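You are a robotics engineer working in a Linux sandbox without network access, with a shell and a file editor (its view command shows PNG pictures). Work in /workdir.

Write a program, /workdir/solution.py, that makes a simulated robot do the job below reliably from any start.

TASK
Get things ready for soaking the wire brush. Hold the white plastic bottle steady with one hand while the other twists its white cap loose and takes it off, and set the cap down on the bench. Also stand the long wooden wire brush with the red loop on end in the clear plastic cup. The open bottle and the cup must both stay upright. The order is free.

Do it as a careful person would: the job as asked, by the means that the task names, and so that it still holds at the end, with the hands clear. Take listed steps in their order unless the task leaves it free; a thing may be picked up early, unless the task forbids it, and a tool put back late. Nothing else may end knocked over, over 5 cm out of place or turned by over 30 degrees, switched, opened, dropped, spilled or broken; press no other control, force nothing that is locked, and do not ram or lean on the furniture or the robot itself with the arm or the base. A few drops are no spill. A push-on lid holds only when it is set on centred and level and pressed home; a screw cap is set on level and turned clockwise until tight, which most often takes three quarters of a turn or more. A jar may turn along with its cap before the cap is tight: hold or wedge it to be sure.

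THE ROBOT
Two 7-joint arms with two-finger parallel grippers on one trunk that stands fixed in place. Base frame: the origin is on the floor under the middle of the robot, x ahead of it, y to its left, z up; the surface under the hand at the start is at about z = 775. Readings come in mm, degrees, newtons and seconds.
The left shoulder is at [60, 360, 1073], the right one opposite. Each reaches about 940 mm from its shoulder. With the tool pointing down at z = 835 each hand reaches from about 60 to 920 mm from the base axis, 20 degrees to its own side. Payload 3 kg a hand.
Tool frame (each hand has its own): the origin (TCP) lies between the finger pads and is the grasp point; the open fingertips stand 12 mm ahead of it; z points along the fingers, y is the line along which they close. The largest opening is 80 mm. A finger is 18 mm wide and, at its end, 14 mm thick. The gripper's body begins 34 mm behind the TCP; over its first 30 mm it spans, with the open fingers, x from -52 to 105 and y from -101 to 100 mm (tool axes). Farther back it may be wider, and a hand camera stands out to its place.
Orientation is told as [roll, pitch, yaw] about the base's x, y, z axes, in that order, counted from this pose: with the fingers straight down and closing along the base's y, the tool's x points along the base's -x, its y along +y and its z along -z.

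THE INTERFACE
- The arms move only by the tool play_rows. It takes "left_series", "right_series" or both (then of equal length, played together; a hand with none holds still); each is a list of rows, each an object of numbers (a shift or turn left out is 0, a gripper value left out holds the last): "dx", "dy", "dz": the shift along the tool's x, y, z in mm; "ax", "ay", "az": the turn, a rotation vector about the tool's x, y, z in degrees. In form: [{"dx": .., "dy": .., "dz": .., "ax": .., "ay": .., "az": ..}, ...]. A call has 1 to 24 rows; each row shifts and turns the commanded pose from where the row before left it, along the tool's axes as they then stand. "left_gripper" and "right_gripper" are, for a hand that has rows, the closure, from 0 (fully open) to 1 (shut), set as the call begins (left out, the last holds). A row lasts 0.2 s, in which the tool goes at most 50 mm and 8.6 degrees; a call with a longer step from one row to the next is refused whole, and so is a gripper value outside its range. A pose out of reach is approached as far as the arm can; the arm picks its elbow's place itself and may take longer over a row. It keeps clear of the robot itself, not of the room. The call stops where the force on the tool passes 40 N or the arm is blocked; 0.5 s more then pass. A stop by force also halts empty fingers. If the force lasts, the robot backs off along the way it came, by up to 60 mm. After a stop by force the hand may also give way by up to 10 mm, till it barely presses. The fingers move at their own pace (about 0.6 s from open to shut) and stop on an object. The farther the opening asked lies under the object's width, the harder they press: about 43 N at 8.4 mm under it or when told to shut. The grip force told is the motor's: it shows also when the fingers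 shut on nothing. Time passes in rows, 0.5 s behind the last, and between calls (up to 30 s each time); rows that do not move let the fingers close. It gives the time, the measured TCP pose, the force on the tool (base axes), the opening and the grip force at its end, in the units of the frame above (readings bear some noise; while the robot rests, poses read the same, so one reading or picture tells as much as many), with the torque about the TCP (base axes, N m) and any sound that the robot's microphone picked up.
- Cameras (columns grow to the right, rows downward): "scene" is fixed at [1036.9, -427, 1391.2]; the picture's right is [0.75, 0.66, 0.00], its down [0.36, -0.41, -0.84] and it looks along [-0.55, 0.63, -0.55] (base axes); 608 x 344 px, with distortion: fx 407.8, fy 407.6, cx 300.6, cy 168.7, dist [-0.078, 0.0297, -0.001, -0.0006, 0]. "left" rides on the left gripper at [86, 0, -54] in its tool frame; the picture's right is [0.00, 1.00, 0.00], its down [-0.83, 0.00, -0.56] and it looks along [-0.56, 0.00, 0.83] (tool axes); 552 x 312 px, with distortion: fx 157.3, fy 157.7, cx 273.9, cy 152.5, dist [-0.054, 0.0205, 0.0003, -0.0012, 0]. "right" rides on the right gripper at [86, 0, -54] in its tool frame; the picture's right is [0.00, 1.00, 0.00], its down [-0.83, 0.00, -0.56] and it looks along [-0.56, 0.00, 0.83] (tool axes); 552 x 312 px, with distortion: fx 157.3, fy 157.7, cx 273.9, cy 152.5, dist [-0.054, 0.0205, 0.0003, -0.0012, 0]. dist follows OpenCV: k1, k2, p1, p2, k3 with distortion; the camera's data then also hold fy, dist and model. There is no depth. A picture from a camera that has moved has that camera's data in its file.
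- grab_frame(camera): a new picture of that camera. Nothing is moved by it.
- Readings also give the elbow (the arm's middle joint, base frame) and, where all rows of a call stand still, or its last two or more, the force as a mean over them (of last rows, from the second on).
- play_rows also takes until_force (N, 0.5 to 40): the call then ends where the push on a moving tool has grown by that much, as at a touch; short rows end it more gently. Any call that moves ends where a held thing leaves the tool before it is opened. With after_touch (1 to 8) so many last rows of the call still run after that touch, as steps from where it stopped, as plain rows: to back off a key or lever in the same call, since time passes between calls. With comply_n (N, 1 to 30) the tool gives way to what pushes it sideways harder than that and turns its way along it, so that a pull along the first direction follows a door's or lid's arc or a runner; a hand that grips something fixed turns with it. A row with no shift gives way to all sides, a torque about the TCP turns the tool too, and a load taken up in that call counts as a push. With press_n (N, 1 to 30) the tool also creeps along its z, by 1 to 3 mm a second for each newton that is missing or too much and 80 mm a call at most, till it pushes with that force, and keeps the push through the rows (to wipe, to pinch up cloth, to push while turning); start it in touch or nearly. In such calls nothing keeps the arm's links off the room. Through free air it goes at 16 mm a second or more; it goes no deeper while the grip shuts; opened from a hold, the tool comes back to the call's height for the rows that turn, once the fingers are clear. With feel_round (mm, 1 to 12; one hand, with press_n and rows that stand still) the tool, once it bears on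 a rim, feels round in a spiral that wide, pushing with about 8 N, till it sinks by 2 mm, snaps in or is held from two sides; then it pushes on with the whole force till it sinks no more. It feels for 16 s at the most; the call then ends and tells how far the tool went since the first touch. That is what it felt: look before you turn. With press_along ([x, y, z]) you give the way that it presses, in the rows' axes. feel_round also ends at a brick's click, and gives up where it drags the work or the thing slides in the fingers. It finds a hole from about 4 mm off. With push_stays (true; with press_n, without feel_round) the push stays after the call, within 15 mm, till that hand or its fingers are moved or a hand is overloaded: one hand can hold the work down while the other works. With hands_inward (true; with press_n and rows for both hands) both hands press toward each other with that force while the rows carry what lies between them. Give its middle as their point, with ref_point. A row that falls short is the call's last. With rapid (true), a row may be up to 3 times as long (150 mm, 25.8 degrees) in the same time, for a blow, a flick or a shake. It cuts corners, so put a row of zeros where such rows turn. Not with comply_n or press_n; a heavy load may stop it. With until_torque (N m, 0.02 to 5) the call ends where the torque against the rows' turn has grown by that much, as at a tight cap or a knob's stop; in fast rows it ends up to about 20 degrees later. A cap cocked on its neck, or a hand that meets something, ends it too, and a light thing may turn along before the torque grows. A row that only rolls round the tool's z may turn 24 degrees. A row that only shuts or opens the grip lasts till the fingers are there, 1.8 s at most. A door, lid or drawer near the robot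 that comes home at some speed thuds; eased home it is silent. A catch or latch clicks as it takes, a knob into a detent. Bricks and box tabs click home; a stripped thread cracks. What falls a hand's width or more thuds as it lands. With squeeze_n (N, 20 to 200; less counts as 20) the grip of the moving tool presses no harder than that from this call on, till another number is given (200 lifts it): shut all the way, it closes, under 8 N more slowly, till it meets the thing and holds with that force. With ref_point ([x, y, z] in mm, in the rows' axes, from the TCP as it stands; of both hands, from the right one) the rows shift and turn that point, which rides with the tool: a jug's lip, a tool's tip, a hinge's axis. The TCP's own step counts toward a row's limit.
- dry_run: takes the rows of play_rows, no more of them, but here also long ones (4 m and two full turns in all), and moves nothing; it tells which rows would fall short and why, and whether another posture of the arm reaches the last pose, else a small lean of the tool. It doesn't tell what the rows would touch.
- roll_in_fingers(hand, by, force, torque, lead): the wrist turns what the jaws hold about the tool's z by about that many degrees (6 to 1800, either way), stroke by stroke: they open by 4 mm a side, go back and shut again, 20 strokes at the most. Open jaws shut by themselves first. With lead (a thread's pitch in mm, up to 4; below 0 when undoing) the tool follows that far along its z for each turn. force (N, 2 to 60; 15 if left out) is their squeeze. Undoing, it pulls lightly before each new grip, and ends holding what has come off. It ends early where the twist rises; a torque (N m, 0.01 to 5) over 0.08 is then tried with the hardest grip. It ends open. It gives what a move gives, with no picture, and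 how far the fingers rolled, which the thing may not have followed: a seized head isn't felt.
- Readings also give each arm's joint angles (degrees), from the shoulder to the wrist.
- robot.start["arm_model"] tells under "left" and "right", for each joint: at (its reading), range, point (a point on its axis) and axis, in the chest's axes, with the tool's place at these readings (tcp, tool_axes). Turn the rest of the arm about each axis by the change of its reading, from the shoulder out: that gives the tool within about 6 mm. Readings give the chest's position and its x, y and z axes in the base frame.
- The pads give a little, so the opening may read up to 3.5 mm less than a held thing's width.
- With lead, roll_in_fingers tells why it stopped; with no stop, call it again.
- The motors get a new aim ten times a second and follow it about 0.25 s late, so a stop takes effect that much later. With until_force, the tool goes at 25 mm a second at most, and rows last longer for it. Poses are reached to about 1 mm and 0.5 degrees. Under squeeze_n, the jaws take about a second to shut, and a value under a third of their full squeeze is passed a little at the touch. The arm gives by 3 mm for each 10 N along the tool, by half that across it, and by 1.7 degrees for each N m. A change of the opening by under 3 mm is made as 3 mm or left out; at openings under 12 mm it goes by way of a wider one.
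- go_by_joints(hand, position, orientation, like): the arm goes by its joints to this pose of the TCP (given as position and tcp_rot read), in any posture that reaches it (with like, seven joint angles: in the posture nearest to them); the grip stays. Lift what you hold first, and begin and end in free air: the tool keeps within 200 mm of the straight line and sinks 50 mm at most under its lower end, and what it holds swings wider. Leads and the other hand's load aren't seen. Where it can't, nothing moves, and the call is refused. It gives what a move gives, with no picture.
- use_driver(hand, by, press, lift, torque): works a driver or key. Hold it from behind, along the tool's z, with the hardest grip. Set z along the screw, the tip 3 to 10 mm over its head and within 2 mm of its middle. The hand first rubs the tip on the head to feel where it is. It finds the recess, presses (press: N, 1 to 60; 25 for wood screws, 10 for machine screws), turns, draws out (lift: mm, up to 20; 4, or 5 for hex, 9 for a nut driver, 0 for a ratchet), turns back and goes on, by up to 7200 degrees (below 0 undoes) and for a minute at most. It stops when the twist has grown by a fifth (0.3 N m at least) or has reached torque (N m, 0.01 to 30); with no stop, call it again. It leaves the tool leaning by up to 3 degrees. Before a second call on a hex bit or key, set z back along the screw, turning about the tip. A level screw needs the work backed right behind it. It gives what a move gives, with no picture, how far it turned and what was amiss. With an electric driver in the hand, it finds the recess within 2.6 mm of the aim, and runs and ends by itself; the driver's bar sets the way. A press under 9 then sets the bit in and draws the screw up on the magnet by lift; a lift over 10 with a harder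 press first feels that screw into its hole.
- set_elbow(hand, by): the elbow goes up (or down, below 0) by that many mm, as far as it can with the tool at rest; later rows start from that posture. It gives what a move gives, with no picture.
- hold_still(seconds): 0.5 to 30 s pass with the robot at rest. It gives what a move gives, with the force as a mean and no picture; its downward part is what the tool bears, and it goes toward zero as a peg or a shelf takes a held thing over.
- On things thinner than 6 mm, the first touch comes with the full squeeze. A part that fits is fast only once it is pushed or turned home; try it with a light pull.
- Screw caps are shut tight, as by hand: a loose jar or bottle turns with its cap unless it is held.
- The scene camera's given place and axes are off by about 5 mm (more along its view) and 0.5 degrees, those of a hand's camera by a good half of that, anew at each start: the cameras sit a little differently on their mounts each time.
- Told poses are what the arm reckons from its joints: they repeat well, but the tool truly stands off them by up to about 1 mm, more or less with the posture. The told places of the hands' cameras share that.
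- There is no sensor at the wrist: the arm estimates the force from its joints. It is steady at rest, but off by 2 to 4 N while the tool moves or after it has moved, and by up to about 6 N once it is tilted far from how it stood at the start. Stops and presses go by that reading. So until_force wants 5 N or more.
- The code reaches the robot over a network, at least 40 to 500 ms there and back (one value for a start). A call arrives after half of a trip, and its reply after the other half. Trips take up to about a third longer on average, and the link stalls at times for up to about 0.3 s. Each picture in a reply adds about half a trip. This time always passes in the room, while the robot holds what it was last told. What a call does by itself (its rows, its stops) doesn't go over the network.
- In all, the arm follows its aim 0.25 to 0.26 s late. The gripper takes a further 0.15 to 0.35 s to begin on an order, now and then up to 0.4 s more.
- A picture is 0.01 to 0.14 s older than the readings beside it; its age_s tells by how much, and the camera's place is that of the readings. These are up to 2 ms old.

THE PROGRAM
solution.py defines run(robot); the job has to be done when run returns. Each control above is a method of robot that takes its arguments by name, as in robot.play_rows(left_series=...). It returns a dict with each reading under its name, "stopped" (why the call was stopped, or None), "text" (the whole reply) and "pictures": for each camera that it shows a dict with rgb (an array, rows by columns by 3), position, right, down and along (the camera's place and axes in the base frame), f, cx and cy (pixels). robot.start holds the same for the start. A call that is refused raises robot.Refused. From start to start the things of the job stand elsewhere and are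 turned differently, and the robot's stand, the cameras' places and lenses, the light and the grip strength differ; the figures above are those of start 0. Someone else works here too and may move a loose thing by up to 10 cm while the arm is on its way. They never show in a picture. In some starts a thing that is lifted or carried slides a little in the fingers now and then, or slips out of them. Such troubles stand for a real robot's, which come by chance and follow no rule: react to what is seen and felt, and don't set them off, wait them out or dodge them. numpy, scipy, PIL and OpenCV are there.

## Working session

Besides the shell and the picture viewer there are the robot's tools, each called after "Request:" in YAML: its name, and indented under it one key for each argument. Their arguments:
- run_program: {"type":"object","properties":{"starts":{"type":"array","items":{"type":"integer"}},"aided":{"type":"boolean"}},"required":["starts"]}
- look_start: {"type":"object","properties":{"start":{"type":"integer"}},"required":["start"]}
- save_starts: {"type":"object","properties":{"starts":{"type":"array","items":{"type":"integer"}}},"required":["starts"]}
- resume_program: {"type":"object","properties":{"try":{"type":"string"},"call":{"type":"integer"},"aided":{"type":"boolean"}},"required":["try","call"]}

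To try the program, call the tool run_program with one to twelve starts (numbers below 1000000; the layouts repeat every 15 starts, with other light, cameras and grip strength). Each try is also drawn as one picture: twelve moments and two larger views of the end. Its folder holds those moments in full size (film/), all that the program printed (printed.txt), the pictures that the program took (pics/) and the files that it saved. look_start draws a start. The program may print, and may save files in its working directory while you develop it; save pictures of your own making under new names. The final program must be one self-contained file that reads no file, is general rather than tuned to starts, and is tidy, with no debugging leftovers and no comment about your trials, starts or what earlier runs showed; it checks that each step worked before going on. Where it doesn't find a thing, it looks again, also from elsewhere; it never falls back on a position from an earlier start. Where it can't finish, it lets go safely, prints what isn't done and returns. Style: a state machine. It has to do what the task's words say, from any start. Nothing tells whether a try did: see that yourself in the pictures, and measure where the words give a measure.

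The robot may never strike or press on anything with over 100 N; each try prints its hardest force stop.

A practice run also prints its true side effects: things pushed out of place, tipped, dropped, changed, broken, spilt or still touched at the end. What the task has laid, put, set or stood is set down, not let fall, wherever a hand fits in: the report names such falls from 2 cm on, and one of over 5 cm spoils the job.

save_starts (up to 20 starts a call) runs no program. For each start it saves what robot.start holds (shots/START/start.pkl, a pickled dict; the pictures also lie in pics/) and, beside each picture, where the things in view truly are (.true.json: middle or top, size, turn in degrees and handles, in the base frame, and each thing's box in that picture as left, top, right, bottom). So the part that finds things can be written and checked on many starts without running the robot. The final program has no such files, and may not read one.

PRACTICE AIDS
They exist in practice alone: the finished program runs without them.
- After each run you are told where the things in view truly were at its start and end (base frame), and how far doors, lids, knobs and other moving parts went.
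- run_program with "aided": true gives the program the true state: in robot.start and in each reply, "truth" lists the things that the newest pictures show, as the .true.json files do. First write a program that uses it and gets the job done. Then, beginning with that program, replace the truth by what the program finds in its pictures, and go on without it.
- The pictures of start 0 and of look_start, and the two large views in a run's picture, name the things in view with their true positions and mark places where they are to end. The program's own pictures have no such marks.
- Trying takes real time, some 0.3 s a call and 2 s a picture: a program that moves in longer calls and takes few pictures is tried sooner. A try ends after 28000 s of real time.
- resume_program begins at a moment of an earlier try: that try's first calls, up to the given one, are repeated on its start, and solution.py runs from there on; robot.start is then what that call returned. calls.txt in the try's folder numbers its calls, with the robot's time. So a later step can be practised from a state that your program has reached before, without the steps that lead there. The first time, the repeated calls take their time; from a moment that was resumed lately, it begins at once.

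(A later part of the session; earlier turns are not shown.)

View /workdir/tmp/ends.png

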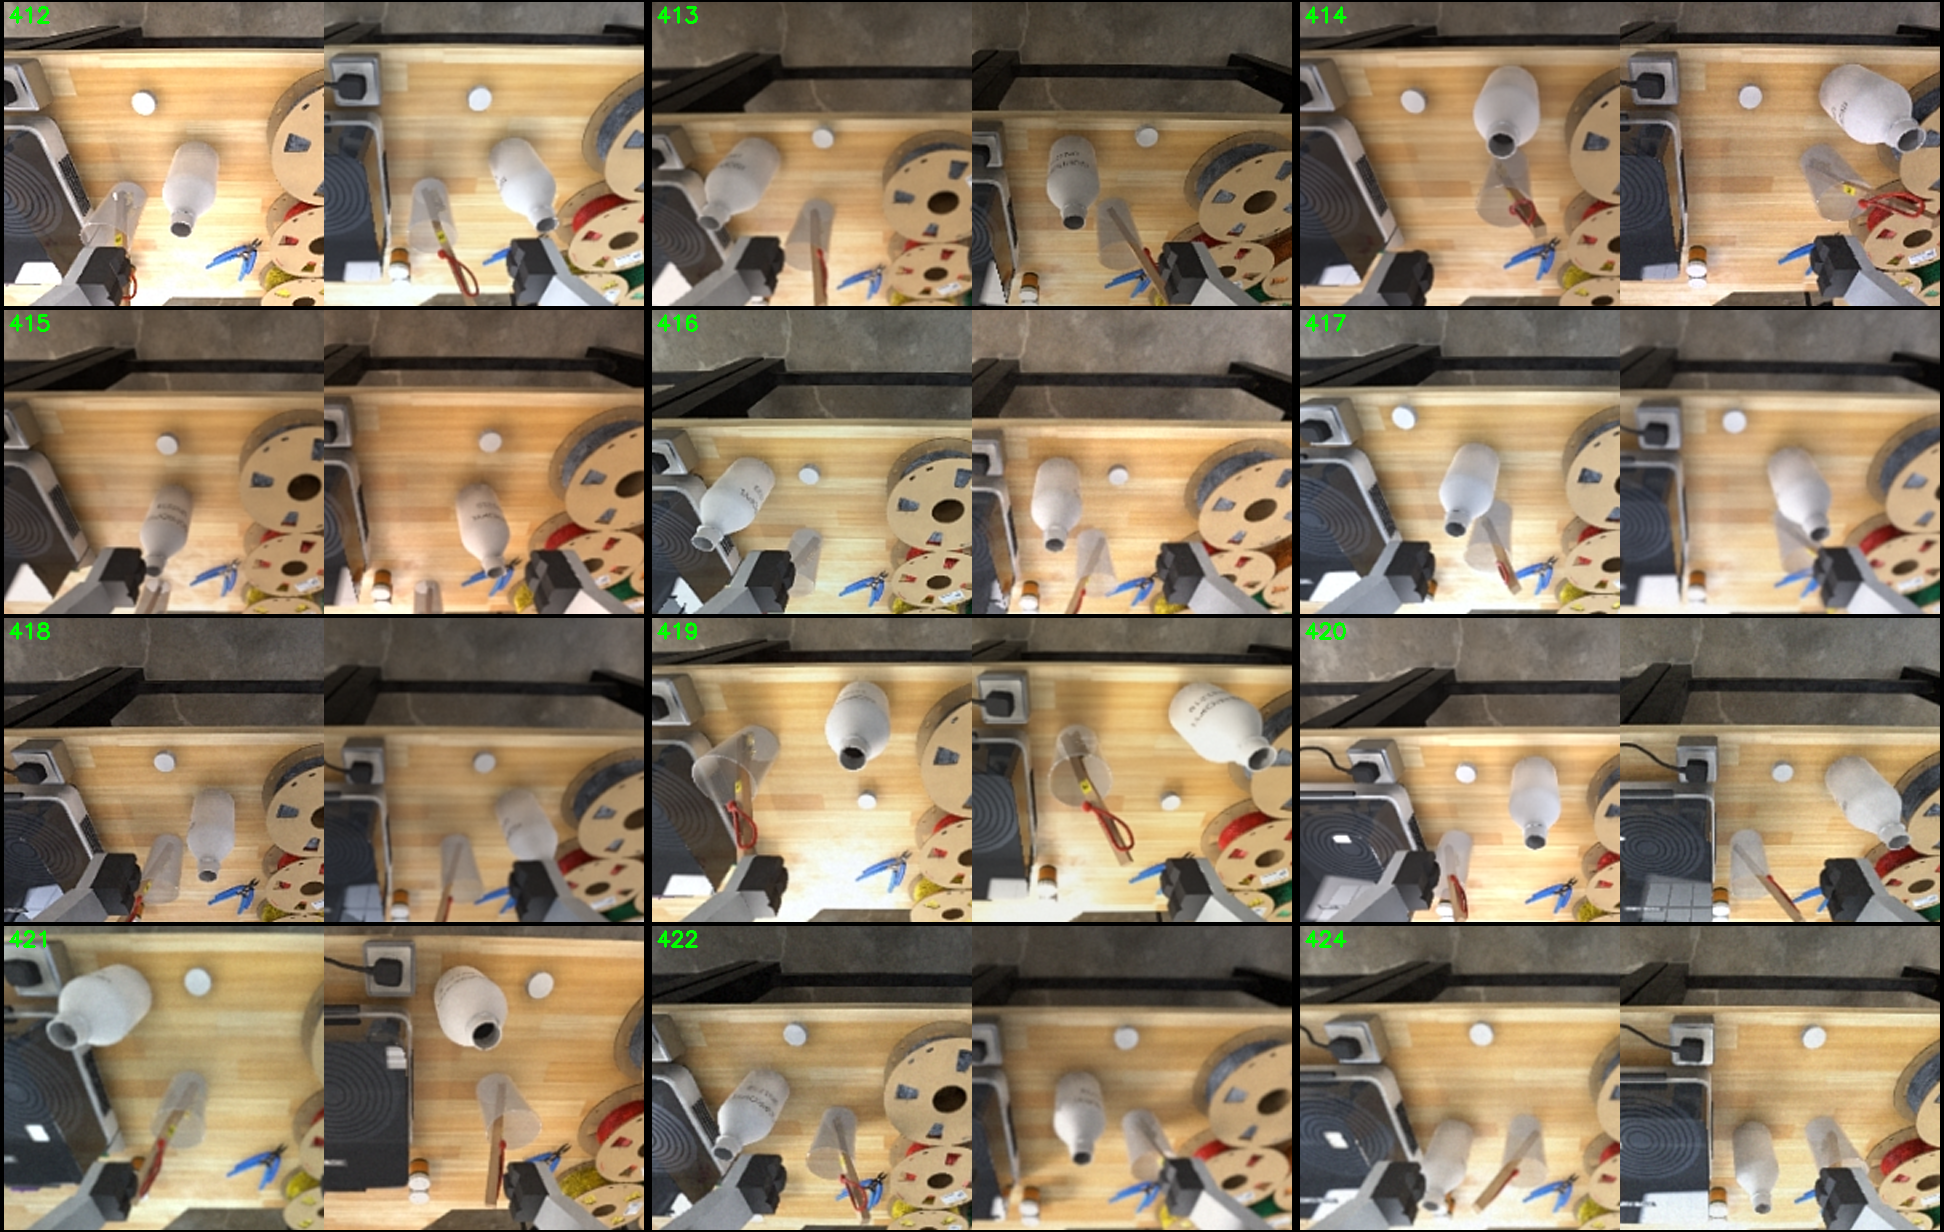

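View /workdir/runs/046_start415/film.png

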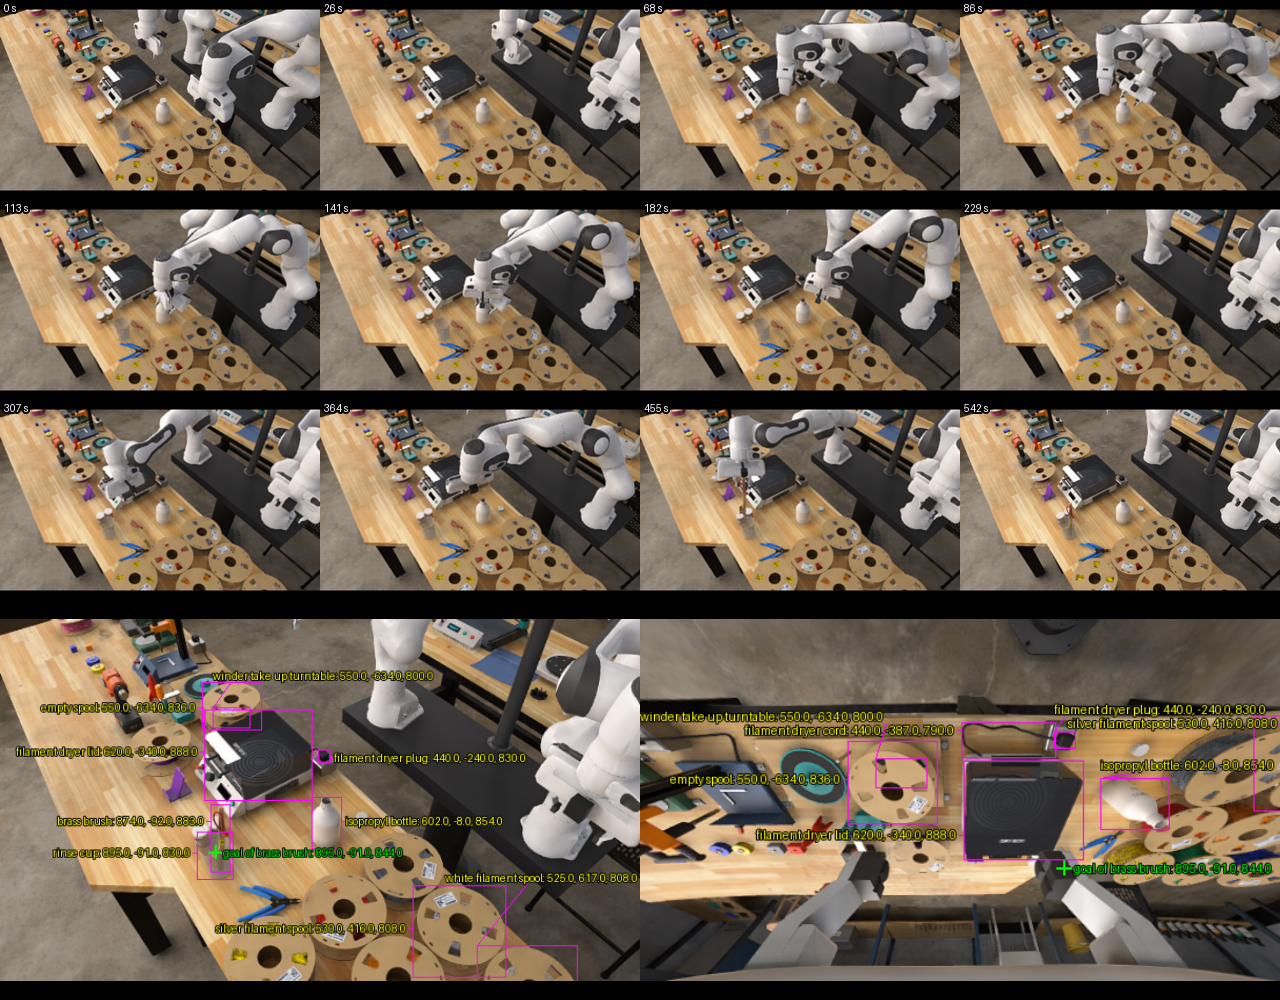

